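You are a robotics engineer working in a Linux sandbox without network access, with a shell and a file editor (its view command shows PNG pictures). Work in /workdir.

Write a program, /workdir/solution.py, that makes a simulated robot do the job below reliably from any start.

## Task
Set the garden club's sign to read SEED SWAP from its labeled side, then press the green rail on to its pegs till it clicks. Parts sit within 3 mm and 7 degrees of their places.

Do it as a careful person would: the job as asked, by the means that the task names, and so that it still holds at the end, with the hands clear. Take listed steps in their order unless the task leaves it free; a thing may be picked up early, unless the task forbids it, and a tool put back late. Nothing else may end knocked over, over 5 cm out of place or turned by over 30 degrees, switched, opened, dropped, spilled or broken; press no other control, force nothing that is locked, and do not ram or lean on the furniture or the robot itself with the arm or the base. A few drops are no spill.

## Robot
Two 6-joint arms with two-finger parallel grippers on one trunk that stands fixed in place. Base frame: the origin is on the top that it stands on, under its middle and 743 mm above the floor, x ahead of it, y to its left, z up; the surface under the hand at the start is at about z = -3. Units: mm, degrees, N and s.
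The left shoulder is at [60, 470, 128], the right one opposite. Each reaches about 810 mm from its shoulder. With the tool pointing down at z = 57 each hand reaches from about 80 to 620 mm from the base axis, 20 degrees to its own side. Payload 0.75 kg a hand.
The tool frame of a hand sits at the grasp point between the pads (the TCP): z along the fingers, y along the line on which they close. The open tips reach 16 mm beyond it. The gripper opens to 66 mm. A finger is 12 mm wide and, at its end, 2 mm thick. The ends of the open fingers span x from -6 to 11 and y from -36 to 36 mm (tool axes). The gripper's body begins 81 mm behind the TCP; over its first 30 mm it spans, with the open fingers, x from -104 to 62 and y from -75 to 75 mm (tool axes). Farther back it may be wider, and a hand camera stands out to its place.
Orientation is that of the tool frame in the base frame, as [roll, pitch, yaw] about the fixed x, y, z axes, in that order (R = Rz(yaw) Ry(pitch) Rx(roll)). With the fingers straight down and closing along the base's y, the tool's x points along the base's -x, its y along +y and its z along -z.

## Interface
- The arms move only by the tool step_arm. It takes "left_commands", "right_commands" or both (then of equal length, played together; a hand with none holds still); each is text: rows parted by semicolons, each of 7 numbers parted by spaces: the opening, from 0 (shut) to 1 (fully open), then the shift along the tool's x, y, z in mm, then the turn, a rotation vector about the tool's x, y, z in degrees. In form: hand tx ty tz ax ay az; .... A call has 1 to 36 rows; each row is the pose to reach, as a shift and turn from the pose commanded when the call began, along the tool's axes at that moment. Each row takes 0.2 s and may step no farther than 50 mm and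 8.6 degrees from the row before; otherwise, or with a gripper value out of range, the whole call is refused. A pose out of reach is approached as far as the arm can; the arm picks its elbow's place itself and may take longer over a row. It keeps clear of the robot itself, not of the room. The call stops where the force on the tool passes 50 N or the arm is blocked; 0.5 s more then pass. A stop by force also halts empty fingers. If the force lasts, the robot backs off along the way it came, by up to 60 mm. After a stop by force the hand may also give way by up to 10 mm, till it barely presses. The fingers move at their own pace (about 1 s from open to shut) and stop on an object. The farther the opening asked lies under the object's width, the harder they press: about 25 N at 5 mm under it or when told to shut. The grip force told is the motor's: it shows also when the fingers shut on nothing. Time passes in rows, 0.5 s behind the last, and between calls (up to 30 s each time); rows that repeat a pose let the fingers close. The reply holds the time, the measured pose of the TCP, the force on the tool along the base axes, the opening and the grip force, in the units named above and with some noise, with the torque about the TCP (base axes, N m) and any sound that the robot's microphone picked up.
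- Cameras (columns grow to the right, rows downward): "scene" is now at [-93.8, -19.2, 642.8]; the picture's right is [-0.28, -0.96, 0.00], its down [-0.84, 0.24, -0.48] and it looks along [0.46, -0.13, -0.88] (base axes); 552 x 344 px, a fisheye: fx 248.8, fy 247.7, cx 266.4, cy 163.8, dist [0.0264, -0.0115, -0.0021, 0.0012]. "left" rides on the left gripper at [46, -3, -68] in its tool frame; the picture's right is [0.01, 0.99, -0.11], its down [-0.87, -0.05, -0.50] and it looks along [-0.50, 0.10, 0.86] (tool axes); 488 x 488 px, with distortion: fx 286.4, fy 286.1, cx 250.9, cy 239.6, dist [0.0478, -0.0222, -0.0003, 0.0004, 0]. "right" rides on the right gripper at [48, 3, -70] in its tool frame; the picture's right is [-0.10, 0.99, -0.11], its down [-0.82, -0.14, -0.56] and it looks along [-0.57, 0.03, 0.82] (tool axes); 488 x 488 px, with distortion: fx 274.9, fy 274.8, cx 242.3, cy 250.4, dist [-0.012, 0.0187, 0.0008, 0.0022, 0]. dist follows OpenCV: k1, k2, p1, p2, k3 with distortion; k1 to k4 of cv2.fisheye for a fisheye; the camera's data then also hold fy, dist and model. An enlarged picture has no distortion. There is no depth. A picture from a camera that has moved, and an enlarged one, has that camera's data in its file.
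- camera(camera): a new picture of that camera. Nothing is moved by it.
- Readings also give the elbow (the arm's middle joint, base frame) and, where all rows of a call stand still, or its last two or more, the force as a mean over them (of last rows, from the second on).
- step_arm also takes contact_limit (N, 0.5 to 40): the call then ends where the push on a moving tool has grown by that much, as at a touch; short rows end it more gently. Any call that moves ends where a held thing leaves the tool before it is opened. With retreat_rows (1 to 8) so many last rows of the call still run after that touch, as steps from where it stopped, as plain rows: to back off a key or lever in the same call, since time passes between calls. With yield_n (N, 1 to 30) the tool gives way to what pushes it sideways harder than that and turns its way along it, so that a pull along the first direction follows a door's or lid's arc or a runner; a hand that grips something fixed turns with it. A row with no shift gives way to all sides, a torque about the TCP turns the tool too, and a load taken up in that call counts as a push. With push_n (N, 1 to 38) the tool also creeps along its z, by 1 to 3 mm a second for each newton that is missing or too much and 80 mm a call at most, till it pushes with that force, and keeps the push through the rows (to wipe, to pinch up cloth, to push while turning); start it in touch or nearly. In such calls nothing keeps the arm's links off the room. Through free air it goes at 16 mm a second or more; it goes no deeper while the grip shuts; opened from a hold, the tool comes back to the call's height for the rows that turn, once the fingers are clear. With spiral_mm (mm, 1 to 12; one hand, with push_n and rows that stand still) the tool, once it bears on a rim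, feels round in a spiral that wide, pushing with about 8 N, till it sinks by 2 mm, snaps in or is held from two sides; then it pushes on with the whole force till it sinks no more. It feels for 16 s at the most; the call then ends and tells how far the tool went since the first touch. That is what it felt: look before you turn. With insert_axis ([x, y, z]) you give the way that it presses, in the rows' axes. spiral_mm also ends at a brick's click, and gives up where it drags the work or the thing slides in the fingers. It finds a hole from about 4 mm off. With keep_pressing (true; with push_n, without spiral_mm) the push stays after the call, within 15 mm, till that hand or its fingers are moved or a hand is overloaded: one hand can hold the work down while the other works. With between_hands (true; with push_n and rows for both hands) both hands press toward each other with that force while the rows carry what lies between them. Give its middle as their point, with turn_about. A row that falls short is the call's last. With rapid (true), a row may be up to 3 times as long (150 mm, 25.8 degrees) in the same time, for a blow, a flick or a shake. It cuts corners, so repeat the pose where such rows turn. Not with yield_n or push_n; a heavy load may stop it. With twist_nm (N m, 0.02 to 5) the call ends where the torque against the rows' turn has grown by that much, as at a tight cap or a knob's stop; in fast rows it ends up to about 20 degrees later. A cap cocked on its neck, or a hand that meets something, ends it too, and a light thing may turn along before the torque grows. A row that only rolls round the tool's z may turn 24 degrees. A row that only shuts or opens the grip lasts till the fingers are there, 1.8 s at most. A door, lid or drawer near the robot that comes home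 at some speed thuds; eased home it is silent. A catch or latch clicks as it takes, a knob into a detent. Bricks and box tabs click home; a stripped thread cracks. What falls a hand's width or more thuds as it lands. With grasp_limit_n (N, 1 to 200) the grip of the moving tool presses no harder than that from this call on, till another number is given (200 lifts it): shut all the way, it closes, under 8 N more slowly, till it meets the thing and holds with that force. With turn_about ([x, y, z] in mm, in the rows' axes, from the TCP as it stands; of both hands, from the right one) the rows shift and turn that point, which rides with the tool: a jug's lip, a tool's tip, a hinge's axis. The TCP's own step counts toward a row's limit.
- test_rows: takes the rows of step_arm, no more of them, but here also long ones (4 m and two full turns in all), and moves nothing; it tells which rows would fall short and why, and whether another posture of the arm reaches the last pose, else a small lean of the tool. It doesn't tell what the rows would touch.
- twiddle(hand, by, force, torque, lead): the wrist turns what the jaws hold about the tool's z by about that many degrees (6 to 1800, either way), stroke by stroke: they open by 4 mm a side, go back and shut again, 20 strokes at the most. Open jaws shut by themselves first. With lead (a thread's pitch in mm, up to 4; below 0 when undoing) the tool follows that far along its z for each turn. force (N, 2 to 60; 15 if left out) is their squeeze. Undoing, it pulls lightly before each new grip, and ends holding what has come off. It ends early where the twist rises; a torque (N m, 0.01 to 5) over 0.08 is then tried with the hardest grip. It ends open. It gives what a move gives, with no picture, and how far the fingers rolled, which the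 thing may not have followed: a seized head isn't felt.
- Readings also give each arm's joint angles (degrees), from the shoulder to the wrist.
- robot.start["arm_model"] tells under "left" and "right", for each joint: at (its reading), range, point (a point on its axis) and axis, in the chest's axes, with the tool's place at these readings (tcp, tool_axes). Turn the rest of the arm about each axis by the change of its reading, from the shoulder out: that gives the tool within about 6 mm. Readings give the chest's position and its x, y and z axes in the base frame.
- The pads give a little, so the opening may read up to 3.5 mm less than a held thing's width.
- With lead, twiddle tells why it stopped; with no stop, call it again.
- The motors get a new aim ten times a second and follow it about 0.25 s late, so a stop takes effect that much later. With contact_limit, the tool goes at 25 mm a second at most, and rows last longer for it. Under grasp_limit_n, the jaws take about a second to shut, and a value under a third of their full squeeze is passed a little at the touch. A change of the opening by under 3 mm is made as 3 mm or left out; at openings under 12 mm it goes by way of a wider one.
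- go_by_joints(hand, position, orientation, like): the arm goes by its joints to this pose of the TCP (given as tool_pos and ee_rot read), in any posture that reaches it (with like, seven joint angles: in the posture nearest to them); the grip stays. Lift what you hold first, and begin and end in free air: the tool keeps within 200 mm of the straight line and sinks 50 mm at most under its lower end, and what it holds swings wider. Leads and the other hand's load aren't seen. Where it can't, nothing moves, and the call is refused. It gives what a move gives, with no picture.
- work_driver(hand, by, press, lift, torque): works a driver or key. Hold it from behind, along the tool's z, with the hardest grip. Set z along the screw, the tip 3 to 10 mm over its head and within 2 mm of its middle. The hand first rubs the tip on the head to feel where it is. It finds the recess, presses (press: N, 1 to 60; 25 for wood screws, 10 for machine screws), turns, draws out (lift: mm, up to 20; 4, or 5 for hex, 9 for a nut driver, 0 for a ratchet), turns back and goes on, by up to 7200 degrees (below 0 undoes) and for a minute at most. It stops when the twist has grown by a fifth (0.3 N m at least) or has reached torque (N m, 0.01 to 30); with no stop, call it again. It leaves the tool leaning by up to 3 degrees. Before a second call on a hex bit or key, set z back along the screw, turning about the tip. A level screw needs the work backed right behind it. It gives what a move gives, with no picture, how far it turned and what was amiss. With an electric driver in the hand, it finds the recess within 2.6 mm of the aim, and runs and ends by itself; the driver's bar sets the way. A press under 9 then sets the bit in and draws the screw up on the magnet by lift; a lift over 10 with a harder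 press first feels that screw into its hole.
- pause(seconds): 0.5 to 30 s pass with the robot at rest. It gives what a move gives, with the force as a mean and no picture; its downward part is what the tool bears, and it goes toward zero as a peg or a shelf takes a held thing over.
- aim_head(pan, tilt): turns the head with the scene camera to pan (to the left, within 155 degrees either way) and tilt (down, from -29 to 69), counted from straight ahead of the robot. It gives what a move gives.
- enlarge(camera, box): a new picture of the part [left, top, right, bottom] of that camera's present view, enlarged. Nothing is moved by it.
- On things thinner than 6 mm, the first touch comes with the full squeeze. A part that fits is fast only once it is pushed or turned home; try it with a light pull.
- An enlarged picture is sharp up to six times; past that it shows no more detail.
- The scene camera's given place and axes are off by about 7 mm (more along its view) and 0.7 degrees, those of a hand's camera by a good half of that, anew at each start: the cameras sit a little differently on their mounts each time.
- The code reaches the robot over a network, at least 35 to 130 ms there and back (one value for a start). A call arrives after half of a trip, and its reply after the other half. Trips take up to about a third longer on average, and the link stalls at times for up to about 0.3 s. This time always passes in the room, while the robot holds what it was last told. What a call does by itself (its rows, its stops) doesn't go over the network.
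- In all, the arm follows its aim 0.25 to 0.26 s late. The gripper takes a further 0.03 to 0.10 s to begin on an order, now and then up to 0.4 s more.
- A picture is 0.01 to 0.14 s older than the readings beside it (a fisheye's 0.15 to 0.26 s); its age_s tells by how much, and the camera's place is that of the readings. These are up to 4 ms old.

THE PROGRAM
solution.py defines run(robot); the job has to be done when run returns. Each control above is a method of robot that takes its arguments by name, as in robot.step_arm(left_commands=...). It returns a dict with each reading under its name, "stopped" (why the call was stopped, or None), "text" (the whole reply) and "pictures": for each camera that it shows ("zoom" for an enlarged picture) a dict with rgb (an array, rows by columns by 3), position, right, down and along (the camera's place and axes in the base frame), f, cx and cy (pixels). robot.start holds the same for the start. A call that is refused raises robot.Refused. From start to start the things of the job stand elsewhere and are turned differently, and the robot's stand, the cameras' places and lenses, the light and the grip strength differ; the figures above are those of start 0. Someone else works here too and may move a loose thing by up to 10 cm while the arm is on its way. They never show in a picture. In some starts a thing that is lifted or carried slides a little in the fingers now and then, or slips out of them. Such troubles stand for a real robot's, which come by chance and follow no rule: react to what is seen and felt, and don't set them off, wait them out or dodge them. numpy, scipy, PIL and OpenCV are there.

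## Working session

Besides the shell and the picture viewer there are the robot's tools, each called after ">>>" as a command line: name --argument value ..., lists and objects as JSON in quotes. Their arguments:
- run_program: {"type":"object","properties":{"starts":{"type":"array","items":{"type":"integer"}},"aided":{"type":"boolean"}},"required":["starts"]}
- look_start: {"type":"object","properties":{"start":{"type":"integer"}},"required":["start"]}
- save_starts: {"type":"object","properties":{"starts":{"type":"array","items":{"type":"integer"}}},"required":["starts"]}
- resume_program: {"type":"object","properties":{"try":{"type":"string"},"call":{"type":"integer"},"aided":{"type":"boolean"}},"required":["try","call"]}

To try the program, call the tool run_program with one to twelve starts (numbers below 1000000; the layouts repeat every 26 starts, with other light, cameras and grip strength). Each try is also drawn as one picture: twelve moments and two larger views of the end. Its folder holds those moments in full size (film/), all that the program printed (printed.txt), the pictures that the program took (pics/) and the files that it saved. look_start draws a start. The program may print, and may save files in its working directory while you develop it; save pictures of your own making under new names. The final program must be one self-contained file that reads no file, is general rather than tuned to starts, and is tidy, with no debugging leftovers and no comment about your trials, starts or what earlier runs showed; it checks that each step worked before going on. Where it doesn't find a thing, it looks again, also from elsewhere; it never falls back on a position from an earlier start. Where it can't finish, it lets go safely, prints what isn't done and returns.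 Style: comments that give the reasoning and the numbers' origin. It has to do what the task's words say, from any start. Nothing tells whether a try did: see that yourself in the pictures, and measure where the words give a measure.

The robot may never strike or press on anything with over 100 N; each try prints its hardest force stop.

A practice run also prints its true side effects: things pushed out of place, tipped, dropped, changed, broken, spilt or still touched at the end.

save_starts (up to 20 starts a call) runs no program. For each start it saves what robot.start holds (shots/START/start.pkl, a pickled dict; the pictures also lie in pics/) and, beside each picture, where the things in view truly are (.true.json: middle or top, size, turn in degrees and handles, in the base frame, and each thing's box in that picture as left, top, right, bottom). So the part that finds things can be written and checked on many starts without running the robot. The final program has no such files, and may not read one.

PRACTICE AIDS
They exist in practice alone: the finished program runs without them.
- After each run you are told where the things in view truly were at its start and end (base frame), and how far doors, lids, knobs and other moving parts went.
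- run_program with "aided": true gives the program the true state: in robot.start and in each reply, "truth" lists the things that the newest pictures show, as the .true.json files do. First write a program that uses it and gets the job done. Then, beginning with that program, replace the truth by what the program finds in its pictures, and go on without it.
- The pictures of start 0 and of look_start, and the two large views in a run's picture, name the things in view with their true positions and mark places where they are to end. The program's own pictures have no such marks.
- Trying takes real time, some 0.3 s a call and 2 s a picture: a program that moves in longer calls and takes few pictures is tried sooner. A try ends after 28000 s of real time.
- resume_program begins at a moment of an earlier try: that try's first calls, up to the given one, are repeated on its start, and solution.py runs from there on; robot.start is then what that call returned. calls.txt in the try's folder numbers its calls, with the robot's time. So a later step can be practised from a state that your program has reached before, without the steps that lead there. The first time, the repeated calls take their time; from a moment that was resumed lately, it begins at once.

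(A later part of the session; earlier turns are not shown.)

>>> run_program --starts '[260,261,262,263,264,265,266,267,268,269,270,271]'

```text
start 260: the program ran to its end; ended at 619 s after 467 calls; force stops 0; side effects: none; picture: runs/025_start260/film.png
truly, at the start (base frame, mm): sign stand middle [150.0, 81.0, 46.0], turned -96.0 degrees; letter p tile middle [261.0, 293.0, 40.0], turned 93.0 degrees; letter e tile middle [264.0, 234.0, 40.0], turned 93.0 degrees; letter s tile middle [245.0, -260.0, 40.0], turned 98.0 degrees; letter w tile middle [225.0, -84.0, 40.0], turned -82.0 degrees; letter d tile middle [251.0, -319.0, 40.0], turned 96.0 degrees; letter s tile middle [238.0, -201.0, 40.0], turned 96.0 degrees; letter a tile middle [274.0, 57.0, 40.0], turned -88.0 degrees; letter e tile middle [271.0, 116.0, 40.0], turned 92.0 degrees; top rail middle [397.0, -52.0, 7.0], turned -90.0 degrees; letter b tile middle [267.0, 175.0, 40.0], turned -87.0 degrees; letter r tile middle [232.0, -143.0, 40.0], turned -84.0 degrees; letter holder middle [267.0, 175.0, 8.0], turned -87.0 degrees; letter holder middle [238.0, -201.0, 8.0], turned -84.0 degrees
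truly, at the end (base frame, mm): sign stand middle [150.0, 82.0, 46.0], turned -96.0 degrees; letter p tile middle [134.0, -85.0, 48.0], turned -95.0 degrees; letter e tile middle [158.0, 160.0, 48.0], turned -95.0 degrees; letter s tile middle [146.0, 47.0, 48.0], turned -96.0 degrees; letter w tile middle [143.0, 3.0, 48.0], turned -95.0 degrees; letter d tile middle [154.0, 117.0, 48.0], turned -96.0 degrees; letter s tile middle [166.0, 249.0, 48.0], turned -95.0 degrees; letter a tile middle [138.0, -41.0, 48.0], turned -96.0 degrees; letter e tile middle [162.0, 204.0, 48.0], turned -95.0 degrees; top rail middle [150.0, 82.0, 93.0], turned -95.0 degrees; letter holder middle [238.0, -202.0, 8.0], turned -84.0 degrees; letter b tile middle [267.0, 176.0, 40.0], turned -87.0 degrees; letter holder middle [267.0, 177.0, 8.0], turned -87.0 degrees; letter r tile middle [231.0, -143.0, 40.0], turned -84.0 degrees
The sign reads SEED SWAP and the rail has clicked home.

start 261: the program ran to its end; ended at 591 s after 472 calls; force stops 0; side effects: none; picture: runs/025_start261/film.png
truly, at the start (base frame, mm): sign stand middle [239.0, -270.0, 41.0], turned -86.0 degrees; letter p tile middle [348.0, -260.0, 35.0], turned 93.0 degrees; letter e tile middle [257.0, 109.0, 35.0], turned 95.0 degrees; letter s tile middle [356.0, -366.0, 35.0], turned 93.0 degrees; letter w tile middle [242.0, 267.0, 35.0], turned -85.0 degrees; letter d tile middle [262.0, 57.0, 35.0], turned -84.0 degrees; letter s tile middle [341.0, -155.0, 35.0], turned 94.0 degrees; letter a tile middle [352.0, -313.0, 35.0], turned 94.0 degrees; letter e tile middle [247.0, 215.0, 35.0], turned 96.0 degrees; top rail middle [478.0, -162.0, 6.0], turned 101.0 degrees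; letter b tile middle [252.0, 162.0, 35.0], turned -85.0 degrees; letter r tile middle [344.0, -208.0, 35.0], turned -86.0 degrees; letter holder middle [252.0, 162.0, 7.0], turned -85.0 degrees; letter holder middle [348.0, -260.0, 7.0], turned -86.0 degrees
truly, at the end (base frame, mm): sign stand middle [239.0, -270.0, 41.0], turned -86.0 degrees; letter p tile middle [250.0, -420.0, 43.0], turned -86.0 degrees; letter e tile middle [231.0, -160.0, 43.0], turned -85.0 degrees; letter s tile middle [242.0, -301.0, 43.0], turned -86.0 degrees; letter w tile middle [245.0, -340.0, 43.0], turned -86.0 degrees; letter d tile middle [237.0, -239.0, 43.0], turned -86.0 degrees; letter s tile middle [228.0, -120.0, 43.0], turned -86.0 degrees; letter a tile middle [248.0, -381.0, 43.0], turned -86.0 degrees; letter e tile middle [234.0, -199.0, 43.0], turned -86.0 degrees; top rail middle [239.0, -270.0, 82.0], turned 94.0 degrees; letter holder middle [346.0, -261.0, 7.0], turned -86.0 degrees; letter r tile middle [343.0, -208.0, 35.0], turned -86.0 degrees; letter b tile middle [254.0, 156.0, 35.0], turned -84.0 degrees; letter holder middle [254.0, 156.0, 7.0], turned -84.0 degrees
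The sign reads SEED SWAP and the rail has clicked home.

start 262: the program ran to its end; ended at 559 s after 470 calls; force stops 0; side effects: none; picture: runs/025_start262/film.png
truly, at the start (base frame, mm): sign stand middle [147.0, -14.0, 37.0], turned -87.0 degrees; letter p tile middle [295.0, 168.0, 30.0], turned -87.0 degrees; letter e tile middle [300.0, -111.0, 30.0], turned 104.0 degrees; letter s tile middle [299.0, 113.0, 30.0], turned -86.0 degrees; letter w tile middle [282.0, 331.0, 30.0], turned 92.0 degrees; letter d tile middle [340.0, -269.0, 30.0], turned -76.0 degrees; letter s tile middle [353.0, -322.0, 30.0], turned 103.0 degrees; letter a tile middle [286.0, 276.0, 30.0], turned -86.0 degrees; letter e tile middle [327.0, -217.0, 30.0], turned -76.0 degrees; top rail middle [402.0, -79.0, 0.0], turned 99.0 degrees; letter b tile middle [291.0, 222.0, 30.0], turned -86.0 degrees; letter holder middle [291.0, 222.0, 1.0], turned -86.0 degrees; letter holder middle [327.0, -217.0, 1.0], turned -76.0 degrees; letter r tile middle [313.0, -164.0, 30.0], turned -76.0 degrees
truly, at the end (base frame, mm): sign stand middle [147.0, -14.0, 37.0], turned -87.0 degrees; letter p tile middle [155.0, -168.0, 38.0], turned -87.0 degrees; letter e tile middle [140.0, 100.0, 38.0], turned -87.0 degrees; letter s tile middle [138.0, 141.0, 38.0], turned -87.0 degrees; letter w tile middle [151.0, -86.0, 38.0], turned -87.0 degrees; letter d tile middle [145.0, 19.0, 38.0], turned -87.0 degrees; letter s tile middle [148.0, -46.0, 38.0], turned -87.0 degrees; letter a tile middle [153.0, -128.0, 38.0], turned -87.0 degrees; letter e tile middle [143.0, 60.0, 38.0], turned -87.0 degrees; top rail middle [147.0, -14.0, 79.0], turned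 93.0 degrees; letter b tile middle [290.0, 223.0, 30.0], turned -86.0 degrees; letter holder middle [290.0, 223.0, 1.0], turned -86.0 degrees; letter holder middle [325.0, -218.0, 1.0], turned -76.0 degrees; letter r tile middle [312.0, -165.0, 30.0], turned -76.0 degrees
The sign reads SEED SWAP and the rail has clicked home.

start 263: the program ran to its end; ended at 249 s after 137 calls; force stops 0; side effects: none; picture: runs/025_start263/film.png
truly, at the start (base frame, mm): sign stand middle [171.0, -80.0, 36.0], turned 78.0 degrees; letter p tile middle [328.0, 86.0, 30.0], turned -88.0 degrees; letter e tile middle [283.0, -222.0, 30.0], turned -94.0 degrees; letter s tile middle [271.0, -328.0, 30.0], turned 86.0 degrees; letter w tile middle [321.0, 247.0, 30.0], turned 92.0 degrees; letter d tile middle [323.0, 193.0, 30.0], turned 90.0 degrees; letter s tile middle [330.0, 32.0, 30.0], turned -90.0 degrees; letter a tile middle [295.0, -115.0, 30.0], turned 84.0 degrees; letter e tile middle [277.0, -275.0, 30.0], turned 82.0 degrees; top rail middle [398.0, -56.0, 0.0], turned 85.0 degrees; letter b tile middle [325.0, 139.0, 30.0], turned -88.0 degrees; letter holder middle [325.0, 139.0, 1.0], turned -88.0 degrees; letter r tile middle [289.0, -168.0, 30.0], turned -96.0 degrees; letter holder middle [283.0, -222.0, 1.0], turned -96.0 degrees
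truly, at the end (base frame, mm): sign stand middle [171.0, -80.0, 36.0], turned 78.0 degrees; letter p tile middle [328.0, 86.0, 30.0], turned -88.0 degrees; letter e tile middle [283.0, -222.0, 30.0], turned -94.0 degrees; letter s tile middle [271.0, -328.0, 30.0], turned 86.0 degrees; letter w tile middle [321.0, 247.0, 30.0], turned 92.0 degrees; letter d tile middle [323.0, 193.0, 30.0], turned 90.0 degrees; letter s tile middle [330.0, 32.0, 30.0], turned -90.0 degrees; letter a tile middle [295.0, -115.0, 30.0], turned 84.0 degrees; letter e tile middle [277.0, -275.0, 30.0], turned 82.0 degrees; top rail middle [398.0, -56.0, 0.0], turned 85.0 degrees; letter holder middle [283.0, -222.0, 1.0], turned -96.0 degrees; letter r tile middle [289.0, -168.0, 30.0], turned -96.0 degrees; letter b tile middle [325.0, 139.0, 30.0], turned -88.0 degrees; letter holder middle [325.0, 139.0, 1.0], turned -88.0 degrees
Trying to find the parts: the left hand's camera doesn't find the holder where it was
Trying to find the parts: the left hand's camera doesn't find the holder where it was
Trying to find the parts: the left hand's camera doesn't find the holder where it was
Trying to find the parts: the left hand's camera doesn't find the holder where it was
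Trying to find the parts: the left hand's camera doesn't find the holder where it was
Trying to find the parts: the left hand's camera doesn't find the holder where it was
Not done: find the parts, set the tiles, put the rail on, press the rail home

start 264: the program ran to its end; ended at 605 s after 492 calls; force stops 0; side effects: none; picture: runs/025_start264/film.png
truly, at the start (base frame, mm): sign stand middle [160.0, 29.0, 42.0], turned -89.0 degrees; letter p tile middle [284.0, 152.0, 36.0], turned 98.0 degrees; letter e tile middle [319.0, -232.0, 36.0], turned 77.0 degrees; letter s tile middle [261.0, 312.0, 36.0], turned -82.0 degrees; letter w tile middle [276.0, 205.0, 36.0], turned -82.0 degrees; letter d tile middle [254.0, 365.0, 36.0], turned -81.0 degrees; letter s tile middle [330.0, -180.0, 36.0], turned 76.0 degrees; letter a tile middle [352.0, -75.0, 36.0], turned -102.0 degrees; letter e tile middle [308.0, -285.0, 36.0], turned 78.0 degrees; top rail middle [481.0, 225.0, 6.0], turned 79.0 degrees; letter holder middle [330.0, -180.0, 7.0], turned -102.0 degrees; letter r tile middle [341.0, -127.0, 36.0], turned -102.0 degrees; letter b tile middle [269.0, 259.0, 36.0], turned -82.0 degrees; letter holder middle [269.0, 259.0, 7.0], turned -82.0 degrees
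truly, at the end (base frame, mm): sign stand middle [160.0, 30.0, 42.0], turned -89.0 degrees; letter p tile middle [162.0, -123.0, 44.0], turned -89.0 degrees; letter e tile middle [159.0, 101.0, 44.0], turned -89.0 degrees; letter s tile middle [157.0, 182.0, 44.0], turned -89.0 degrees; letter w tile middle [161.0, -43.0, 44.0], turned -89.0 degrees; letter d tile middle [159.0, 61.0, 44.0], turned -89.0 degrees; letter s tile middle [160.0, -2.0, 44.0], turned -89.0 degrees; letter a tile middle [162.0, -83.0, 44.0], turned -89.0 degrees; letter e tile middle [158.0, 142.0, 44.0], turned -89.0 degrees; top rail middle [160.0, 30.0, 84.0], turned 91.0 degrees; letter b tile middle [268.0, 259.0, 36.0], turned -82.0 degrees; letter holder middle [268.0, 259.0, 7.0], turned -82.0 degrees; letter holder middle [329.0, -181.0, 7.0], turned -102.0 degrees; letter r tile middle [340.0, -129.0, 36.0], turned -102.0 degrees
The sign reads SEED SWAP and the rail has clicked home.

start 265: the program ran to its end; ended at 532 s after 413 calls; force stops 0; side effects: none; picture: runs/025_start265/film.png
truly, at the start (base frame, mm): sign stand middle [157.0, -11.0, 40.0], turned 91.0 degrees; letter p tile middle [257.0, 77.0, 33.0], turned -87.0 degrees; letter e tile middle [245.0, 316.0, 33.0], turned 93.0 degrees; letter s tile middle [329.0, -324.0, 33.0], turned -87.0 degrees; letter w tile middle [254.0, 136.0, 33.0], turned -85.0 degrees; letter d tile middle [323.0, -204.0, 33.0], turned 93.0 degrees; letter s tile middle [317.0, -84.0, 33.0], turned 93.0 degrees; letter a tile middle [248.0, 256.0, 33.0], turned -88.0 degrees; letter e tile middle [326.0, -264.0, 33.0], turned -87.0 degrees; top rail middle [409.0, 7.0, 0.0], turned 93.0 degrees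; letter r tile middle [320.0, -144.0, 33.0], turned -87.0 degrees; letter b tile middle [251.0, 196.0, 33.0], turned -87.0 degrees; letter holder middle [251.0, 196.0, 1.0], turned -87.0 degrees; letter holder middle [323.0, -204.0, 1.0], turned -87.0 degrees
truly, at the end (base frame, mm): sign stand middle [157.0, -11.0, 40.0], turned 91.0 degrees; letter p tile middle [155.0, 159.0, 42.0], turned 91.0 degrees; letter e tile middle [158.0, -92.0, 42.0], turned 91.0 degrees; letter s tile middle [160.0, -181.0, 42.0], turned 91.0 degrees; letter w tile middle [156.0, 69.0, 42.0], turned 91.0 degrees; letter d tile middle [158.0, -47.0, 42.0], turned 91.0 degrees; letter s tile middle [156.0, 24.0, 42.0], turned 91.0 degrees; letter a tile middle [156.0, 114.0, 42.0], turned 91.0 degrees; letter e tile middle [159.0, -136.0, 42.0], turned 91.0 degrees; top rail middle [157.0, -11.0, 87.0], turned 91.0 degrees; letter b tile middle [251.0, 197.0, 33.0], turned -87.0 degrees; letter holder middle [323.0, -204.0, 1.0], turned -87.0 degrees; letter holder middle [251.0, 197.0, 1.0], turned -87.0 degrees; letter r tile middle [320.0, -145.0, 33.0], turned -87.0 degrees
The sign reads SEED SWAP and the rail has clicked home.

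start 266: the program ran to its end; ended at 457 s after 379 calls; force stops 0; side effects: none; picture: runs/025_start266/film.png
truly, at the start (base frame, mm): sign stand middle [174.0, 27.0, 43.0], turned -84.0 degrees; letter p tile middle [343.0, -36.0, 36.0], turned -105.0 degrees; letter e tile middle [350.0, 290.0, 36.0], turned 76.0 degrees; letter s tile middle [283.0, -268.0, 36.0], turned -105.0 degrees; letter w tile middle [313.0, -152.0, 36.0], turned -105.0 degrees; letter d tile middle [298.0, -210.0, 36.0], turned 76.0 degrees; letter s tile middle [306.0, 115.0, 36.0], turned -104.0 degrees; letter a tile middle [321.0, 173.0, 36.0], turned 76.0 degrees; letter e tile middle [364.0, 348.0, 36.0], turned 76.0 degrees; top rail middle [495.0, 0.0, 3.0], turned -125.0 degrees; letter r tile middle [328.0, -94.0, 36.0], turned -104.0 degrees; letter holder middle [313.0, -152.0, 4.0], turned -104.0 degrees; letter b tile middle [335.0, 231.0, 36.0], turned -104.0 degrees; letter holder middle [335.0, 231.0, 4.0], turned -104.0 degrees
truly, at the end (base frame, mm): sign stand middle [175.0, 27.0, 43.0], turned -84.0 degrees; letter p tile middle [191.0, -142.0, 45.0], turned -84.0 degrees; letter e tile middle [167.0, 108.0, 45.0], turned -85.0 degrees; letter s tile middle [178.0, -8.0, 45.0], turned -84.0 degrees; letter w tile middle [182.0, -52.0, 45.0], turned -84.0 degrees; letter d tile middle [172.0, 62.0, 45.0], turned -84.0 degrees; letter s tile middle [158.0, 197.0, 45.0], turned -84.0 degrees; letter a tile middle [187.0, -97.0, 45.0], turned -84.0 degrees; letter e tile middle [163.0, 152.0, 45.0], turned -85.0 degrees; top rail middle [175.0, 27.0, 90.0], turned -84.0 degrees; letter b tile middle [334.0, 232.0, 36.0],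 turned -104.0 degrees; letter holder middle [334.0, 233.0, 4.0], turned -104.0 degrees; letter holder middle [313.0, -153.0, 4.0], turned -104.0 degrees
The sign reads SEED SWAP and the rail has clicked home.

start 267: the program ran to its end; ended at 567 s after 461 calls; force stops 0; side effects: none; picture: runs/025_start267/film.png
truly, at the start (base frame, mm): sign stand middle [142.0, -88.0, 40.0], turned 91.0 degrees; letter p tile middle [293.0, -193.0, 34.0], turned -95.0 degrees; letter e tile middle [305.0, -86.0, 34.0], turned -95.0 degrees; letter s tile middle [294.0, 69.0, 34.0], turned 94.0 degrees; letter w tile middle [287.0, -247.0, 34.0], turned -95.0 degrees; letter d tile middle [289.0, 232.0, 34.0], turned 92.0 degrees; letter s tile middle [281.0, -301.0, 34.0], turned -99.0 degrees; letter a tile middle [292.0, 123.0, 34.0], turned 90.0 degrees; letter e tile middle [288.0, 286.0, 34.0], turned -90.0 degrees; top rail middle [389.0, -146.0, 3.0], turned -97.0 degrees; letter b tile middle [291.0, 178.0, 34.0], turned -88.0 degrees; letter r tile middle [299.0, -140.0, 34.0], turned -97.0 degrees; letter holder middle [291.0, 178.0, 4.0], turned -88.0 degrees; letter holder middle [293.0, -193.0, 4.0], turned -97.0 degrees
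truly, at the end (base frame, mm): sign stand middle [142.0, -88.0, 40.0], turned 91.0 degrees; letter p tile middle [138.0, 66.0, 41.0], turned 91.0 degrees; letter e tile middle [143.0, -161.0, 41.0], turned 91.0 degrees; letter s tile middle [141.0, -57.0, 41.0], turned 91.0 degrees; letter w tile middle [140.0, -15.0, 41.0], turned 91.0 degrees; letter d tile middle [142.0, -121.0, 41.0], turned 91.0 degrees; letter s tile middle [145.0, -243.0, 41.0], turned 91.0 degrees; letter a tile middle [140.0, 25.0, 41.0], turned 91.0 degrees; letter e tile middle [144.0, -202.0, 41.0], turned 92.0 degrees; top rail middle [142.0, -88.0, 82.0], turned -89.0 degrees; letter holder middle [294.0, -195.0, 4.0], turned -96.0 degrees; letter b tile middle [291.0, 178.0, 34.0], turned -88.0 degrees; letter holder middle [291.0, 178.0, 4.0], turned -88.0 degrees; letter r tile middle [300.0, -141.0, 34.0], turned -96.0 degrees
The sign reads SEED SWAP and the rail has clicked home.

start 268: the program ran to its end; ended at 529 s after 430 calls; force stops 0; side effects: none; picture: runs/025_start268/film.png
truly, at the start (base frame, mm): sign stand middle [148.0, -49.0, 40.0], turned 91.0 degrees; letter p tile middle [295.0, 249.0, 34.0], turned 92.0 degrees; letter e tile middle [297.0, 194.0, 34.0], turned 92.0 degrees; letter s tile middle [302.0, 84.0, 34.0], turned 92.0 degrees; letter w tile middle [315.0, -172.0, 34.0], turned 86.0 degrees; letter d tile middle [312.0, -282.0, 34.0], turned -92.0 degrees; letter s tile middle [311.0, -337.0, 34.0], turned -92.0 degrees; letter a tile middle [304.0, 28.0, 34.0], turned 95.0 degrees; letter e tile middle [309.0, -392.0, 34.0], turned 88.0 degrees; top rail middle [394.0, -55.0, 3.0], turned 89.0 degrees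; letter r tile middle [313.0, -227.0, 34.0], turned -92.0 degrees; letter holder middle [312.0, -282.0, 4.0], turned -92.0 degrees; letter b tile middle [299.0, 139.0, 34.0], turned -88.0 degrees; letter holder middle [299.0, 139.0, 4.0], turned -88.0 degrees
truly, at the end (base frame, mm): sign stand middle [148.0, -48.0, 40.0], turned 91.0 degrees; letter p tile middle [145.0, 108.0, 42.0], turned 92.0 degrees; letter e tile middle [150.0, -122.0, 42.0], turned 91.0 degrees; letter s tile middle [147.0, -16.0, 42.0], turned 91.0 degrees; letter w tile middle [146.0, 26.0, 42.0], turned 91.0 degrees; letter d tile middle [149.0, -81.0, 42.0], turned 91.0 degrees; letter s tile middle [151.0, -205.0, 42.0], turned 91.0 degrees; letter a tile middle [146.0, 67.0, 42.0], turned 91.0 degrees; letter e tile middle [151.0, -164.0, 42.0], turned 91.0 degrees; top rail middle [148.0, -48.0, 83.0], turned 91.0 degrees; letter holder middle [311.0, -283.0, 4.0], turned -92.0 degrees; letter r tile middle [313.0, -227.0, 34.0], turned -92.0 degrees; letter b tile middle [299.0, 139.0, 34.0], turned -88.0 degrees; letter holder middle [299.0, 139.0, 4.0], turned -88.0 degrees
The sign reads SEED SWAP and the rail has clicked home.

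start 269: the program ran to its end; ended at 618 s after 478 calls; force stops 0; side effects: none; picture: runs/025_start269/film.png
truly, at the start (base frame, mm): sign stand middle [120.0, -22.0, 41.0], turned -82.0 degrees; letter p tile middle [242.0, 172.0, 35.0], turned -92.0 degrees; letter e tile middle [247.0, 344.0, 35.0], turned -92.0 degrees; letter s tile middle [282.0, -252.0, 35.0], turned -82.0 degrees; letter w tile middle [240.0, 115.0, 35.0], turned 88.0 degrees; letter d tile middle [268.0, -138.0, 35.0], turned -83.0 degrees; letter s tile middle [275.0, -195.0, 35.0], turned -83.0 degrees; letter a tile middle [245.0, 286.0, 35.0], turned -92.0 degrees; letter e tile middle [253.0, -25.0, 35.0], turned 97.0 degrees; top rail middle [323.0, 182.0, 3.0], turned -89.0 degrees; letter r tile middle [261.0, -81.0, 35.0], turned -83.0 degrees; letter b tile middle [244.0, 229.0, 35.0], turned -92.0 degrees; letter holder middle [268.0, -138.0, 4.0], turned -83.0 degrees; letter holder middle [244.0, 229.0, 4.0], turned -92.0 degrees
truly, at the end (base frame, mm): sign stand middle [121.0, -22.0, 41.0], turned -82.0 degrees; letter p tile middle [143.0, -183.0, 43.0], turned -82.0 degrees; letter e tile middle [104.0, 97.0, 43.0], turned -82.0 degrees; letter s tile middle [125.0, -55.0, 43.0], turned -82.0 degrees; letter w tile middle [131.0, -98.0, 43.0], turned -82.0 degrees; letter d tile middle [116.0, 12.0, 43.0], turned -82.0 degrees; letter s tile middle [98.0, 139.0, 43.0], turned -82.0 degrees; letter a tile middle [137.0, -141.0, 43.0], turned -83.0 degrees; letter e tile middle [110.0, 54.0, 43.0], turned -82.0 degrees; top rail middle [121.0, -22.0, 86.0], turned -82.0 degrees; letter b tile middle [244.0, 230.0, 35.0], turned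 -92.0 degrees; letter holder middle [244.0, 230.0, 4.0], turned -92.0 degrees; letter holder middle [268.0, -140.0, 4.0], turned -83.0 degrees
The sign reads SEED SWAP and the rail has clicked home.

start 270: the program ran to its end; ended at 568 s after 415 calls; force stops 0; side effects: none; picture: runs/025_start270/film.png
truly, at the start (base frame, mm): sign stand middle [146.0, 65.0, 40.0], turned -98.0 degrees; letter p tile middle [256.0, -174.0, 34.0], turned 90.0 degrees; letter e tile middle [252.0, -60.0, 34.0], turned -89.0 degrees; letter s tile middle [261.0, -288.0, 34.0], turned 95.0 degrees; letter w tile middle [321.0, 278.0, 34.0], turned 77.0 degrees; letter d tile middle [284.0, 111.0, 34.0], turned 78.0 degrees; letter s tile middle [258.0, -231.0, 34.0], turned -88.0 degrees; letter a tile middle [309.0, 222.0, 34.0], turned 78.0 degrees; letter e tile middle [271.0, 55.0, 34.0], turned 79.0 degrees; top rail middle [423.0, 142.0, 2.0], turned -107.0 degrees; letter r tile middle [254.0, -117.0, 34.0], turned -88.0 degrees; letter b tile middle [296.0, 166.0, 34.0], turned -103.0 degrees; letter holder middle [256.0, -174.0, 3.0], turned -88.0 degrees; letter holder middle [296.0, 166.0, 3.0], turned -103.0 degrees
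truly, at the end (base frame, mm): sign stand middle [146.0, 64.0, 40.0], turned -98.0 degrees; letter p tile middle [125.0, -96.0, 42.0], turned -98.0 degrees; letter e tile middle [157.0, 140.0, 42.0], turned -98.0 degrees; letter s tile middle [168.0, 225.0, 42.0], turned -98.0 degrees; letter w tile middle [136.0, -12.0, 42.0], turned -98.0 degrees; letter d tile middle [151.0, 98.0, 42.0], turned -97.0 degrees; letter s tile middle [142.0, 31.0, 42.0], turned -97.0 degrees; letter a tile middle [130.0, -54.0, 42.0], turned -98.0 degrees; letter e tile middle [162.0, 182.0, 42.0], turned -98.0 degrees; top rail middle [146.0, 64.0, 85.0], turned -97.0 degrees; letter b tile middle [295.0, 167.0, 34.0], turned -103.0 degrees; letter holder middle [256.0, -173.0, 3.0], turned -88.0 degrees; letter holder middle [295.0, 167.0, 3.0], turned -103.0 degrees; letter r tile middle [254.0, -116.0, 34.0], turned -88.0 degrees
The sign reads SEED SWAP and the rail has clicked home.

start 271: the program ran to its end; ended at 506 s after 401 calls; force stops 0; side effects: none; picture: runs/025_start271/film.png
truly, at the start (base frame, mm): sign stand middle [162.0, -11.0, 38.0], turned 101.0 degrees; letter p tile middle [386.0, 362.0, 31.0], turned 70.0 degrees; letter e tile middle [339.0, -169.0, 31.0], turned 78.0 degrees; letter s tile middle [318.0, -275.0, 31.0], turned -102.0 degrees; letter w tile middle [368.0, 311.0, 31.0], turned -112.0 degrees; letter d tile middle [313.0, 157.0, 31.0], turned 71.0 degrees; letter s tile middle [359.0, -62.0, 31.0], turned -101.0 degrees; letter a tile middle [329.0, -222.0, 31.0], turned 79.0 degrees; letter e tile middle [331.0, 209.0, 31.0], turned -112.0 degrees; top rail middle [458.0, -93.0, 1.0], turned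 86.0 degrees; letter b tile middle [349.0, 260.0, 31.0], turned -110.0 degrees; letter r tile middle [349.0, -115.0, 31.0], turned -101.0 degrees; letter holder middle [349.0, 260.0, 2.0], turned -110.0 degrees; letter holder middle [339.0, -169.0, 2.0], turned -101.0 degrees
truly, at the end (base frame, mm): sign stand middle [162.0, -11.0, 38.0], turned 101.0 degrees; letter p tile middle [132.0, 140.0, 39.0], turned 101.0 degrees; letter e tile middle [185.0, -122.0, 39.0], turned 101.0 degrees; letter s tile middle [156.0, 21.0, 39.0], turned 101.0 degrees; letter w tile middle [148.0, 61.0, 39.0], turned 101.0 degrees; letter d tile middle [169.0, -42.0, 39.0], turned 101.0 degrees; letter s tile middle [192.0, -162.0, 39.0], turned 101.0 degrees; letter a tile middle [140.0, 100.0, 39.0], turned 101.0 degrees; letter e tile middle [176.0, -82.0, 39.0], turned 102.0 degrees; top rail middle [162.0, -11.0, 80.0], turned 101.0 degrees; letter b tile middle [348.0, 260.0, 31.0], turned -110.0 degrees; letter holder middle [348.0, 260.0, 2.0], turned -110.0 degrees; letter holder middle [338.0, -169.0, 2.0], turned -101.0 degrees
The sign reads SEED SWAP and the rail has clicked home.
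```

View /workdir/runs/025_start263/film.png

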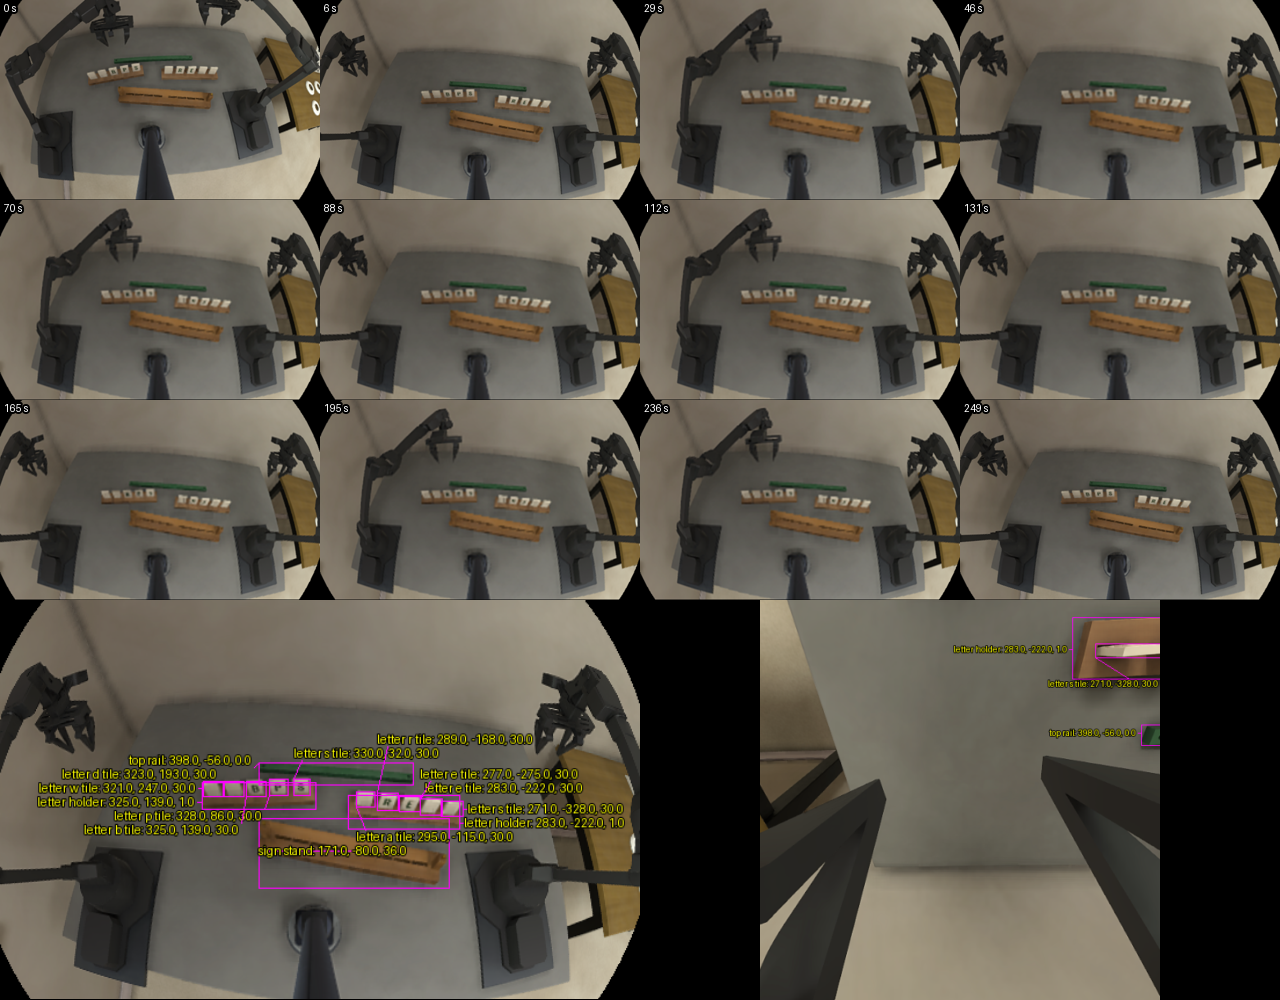

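```bash
cd /workdir && ls runs/025_start263/pics | head -80; head -40 runs/025_start263/calls.txt | cut -c1-200; wc -l src/*.py; cat dev/mk.sh dev/mkx.sh dev/final.sh
```

```text
000_left.json
000_left.png
000_right.json
000_right.png
000_scene.json
000_scene.png
001_zoom.json
001_zoom.png
002_zoom.json
002_zoom.png
004_zoom.json
004_zoom.png
008_scene.json
008_scene.png
009_zoom.json
009_zoom.png
010_zoom.json
010_zoom.png
011_zoom.json
011_zoom.png
012_zoom.json
012_zoom.png
013_zoom.json
013_zoom.png
016_zoom.json
016_zoom.png
017_zoom.json
017_zoom.png
023_zoom.json
023_zoom.png
024_zoom.json
024_zoom.png
028_zoom.json
028_zoom.png
029_zoom.json
029_zoom.png
030_zoom.json
030_zoom.png
031_zoom.json
031_zoom.png
032_zoom.json
032_zoom.png
034_zoom.json
034_zoom.png
037_zoom.json
037_zoom.png
038_zoom.json
038_zoom.png
039_zoom.json
039_zoom.png
040_zoom.json
040_zoom.png
041_zoom.json
041_zoom.png
044_zoom.json
044_zoom.png
045_zoom.json
045_zoom.png
051_zoom.json
051_zoom.png
052_zoom.json
052_zoom.png
056_zoom.json
056_zoom.png
057_zoom.json
057_zoom.png
058_zoom.json
058_zoom.png
059_zoom.json
059_zoom.png
060_zoom.json
060_zoom.png
062_zoom.json
062_zoom.png
065_zoom.json
065_zoom.png
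066_zoom.json
066_zoom.png
067_zoom.json
067_zoom.png
1 0.1 s enlarge
2 0.2 s enlarge
3 2.3 s go_by_joints
4 2.4 s enlarge
5 4.2 s go_by_joints
6 5.4 s aim_head
7 5.5 s camera
8 5.6 s enlarge
9 6.8 s enlarge
10 7.0 s enlarge
11 7.1 s enlarge
12 7.2 s enlarge
13 14.3 s step_arm
14 14.4 s enlarge
15 14.5 s enlarge
16 21.1 s step_arm
17 22.0 s go_by_joints
18 28.7 s step_arm
19 28.8 s enlarge
20 28.9 s enlarge
21 40.5 s step_arm
22 41.3 s go_by_joints
23 41.4 s enlarge
24 43.4 s enlarge
25 43.6 s enlarge
26 43.7 s enlarge
27 43.8 s enlarge
28 45.2 s go_by_joints
29 45.4 s enlarge
30 46.2 s go_by_joints
31 46.4 s enlarge
32 48.4 s enlarge
33 48.5 s enlarge
34 48.7 s enlarge
35 48.8 s enlarge
36 55.9 s step_arm
37 56.0 s enlarge
38 56.1 s enlarge
39 62.8 s step_arm
40 63.7 s go_by_joints
   18 src/00_doc.py
   80 src/10_geom.py
  367 src/20_vision.py
   73 src/25_letters.py
  172 src/30_world.py
  351 src/40_arm.py
   61 src/45_look.py
   98 src/50_plan.py
   88 src/55_stock.py
  149 src/60_tiles.py
  157 src/70_rail.py
  121 src/90_run.py
 1735 total
#!/bin/bash
# mk.sh [experiment.py] : practice build with logging hooks
cd /workdir; cat src/[0-8]*.py ${1:-src/90_run.py} dev/hooks.py > solution.py; [ -f dev/hooks2.py ] && cat dev/hooks2.py >> solution.py; python3 -c "import ast;ast.parse(open('solution.py').read())"
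#!/bin/bash
# mkx.sh extra.py : dev build with an experiment appended after the job
cd /workdir; cat src/90_run.py $1 > /tmp/x_run.py; dev/mk.sh /tmp/x_run.py
#!/bin/bash
cd /workdir; cat src/[0-9]*.py | grep -v 'dbg(' > solution.py
python3 - <<'PY'
import ast,re,collections
s=open('/workdir/solution.py').read(); t=ast.parse(s)
loads=collections.Counter(n.id for n in ast.walk(t) if isinstance(n,ast.Name) and isinstance(n.ctx,ast.Load))
attrs=collections.Counter(n.attr for n in ast.walk(t) if isinstance(n,ast.Attribute) and isinstance(n.ctx,ast.Load))
for n in ast.walk(t):
    if isinstance(n,(ast.FunctionDef,ast.ClassDef)) and not loads[n.name] and not attrs[n.name] and n.name not in('__init__',): print('unused def',n.name)
    if isinstance(n,ast.Attribute) and isinstance(n.ctx,ast.Store) and not attrs[n.attr]: print('unused attr',n.attr)
    if isinstance(n,ast.FunctionDef):
        l={m.id for m in ast.walk(n) if isinstance(m,ast.Name) and isinstance(m.ctx,ast.Load)}
        for v in {m.id for m in ast.walk(n) if isinstance(m,ast.Name) and isinstance(m.ctx,ast.Store)}|{a.arg for a in n.args.args}:
            if v not in l and v not in('_','self'): print('unused local',n.name,v)
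for n in t.body:
    if isinstance(n,ast.Assign):
        for m in ast.walk(n):
            if isinstance(m,ast.Name) and isinstance(m.ctx,ast.Store) and not loads[m.id]: print('unused const',m.id)
L=s.split('\n'); print(len(L),'lines; long:',[(i+1,len(l)) for i,l in enumerate(L) if len(l)>120]); print('blank runs',re.findall(r'\n{4,}(.{30})',s))
PY
```

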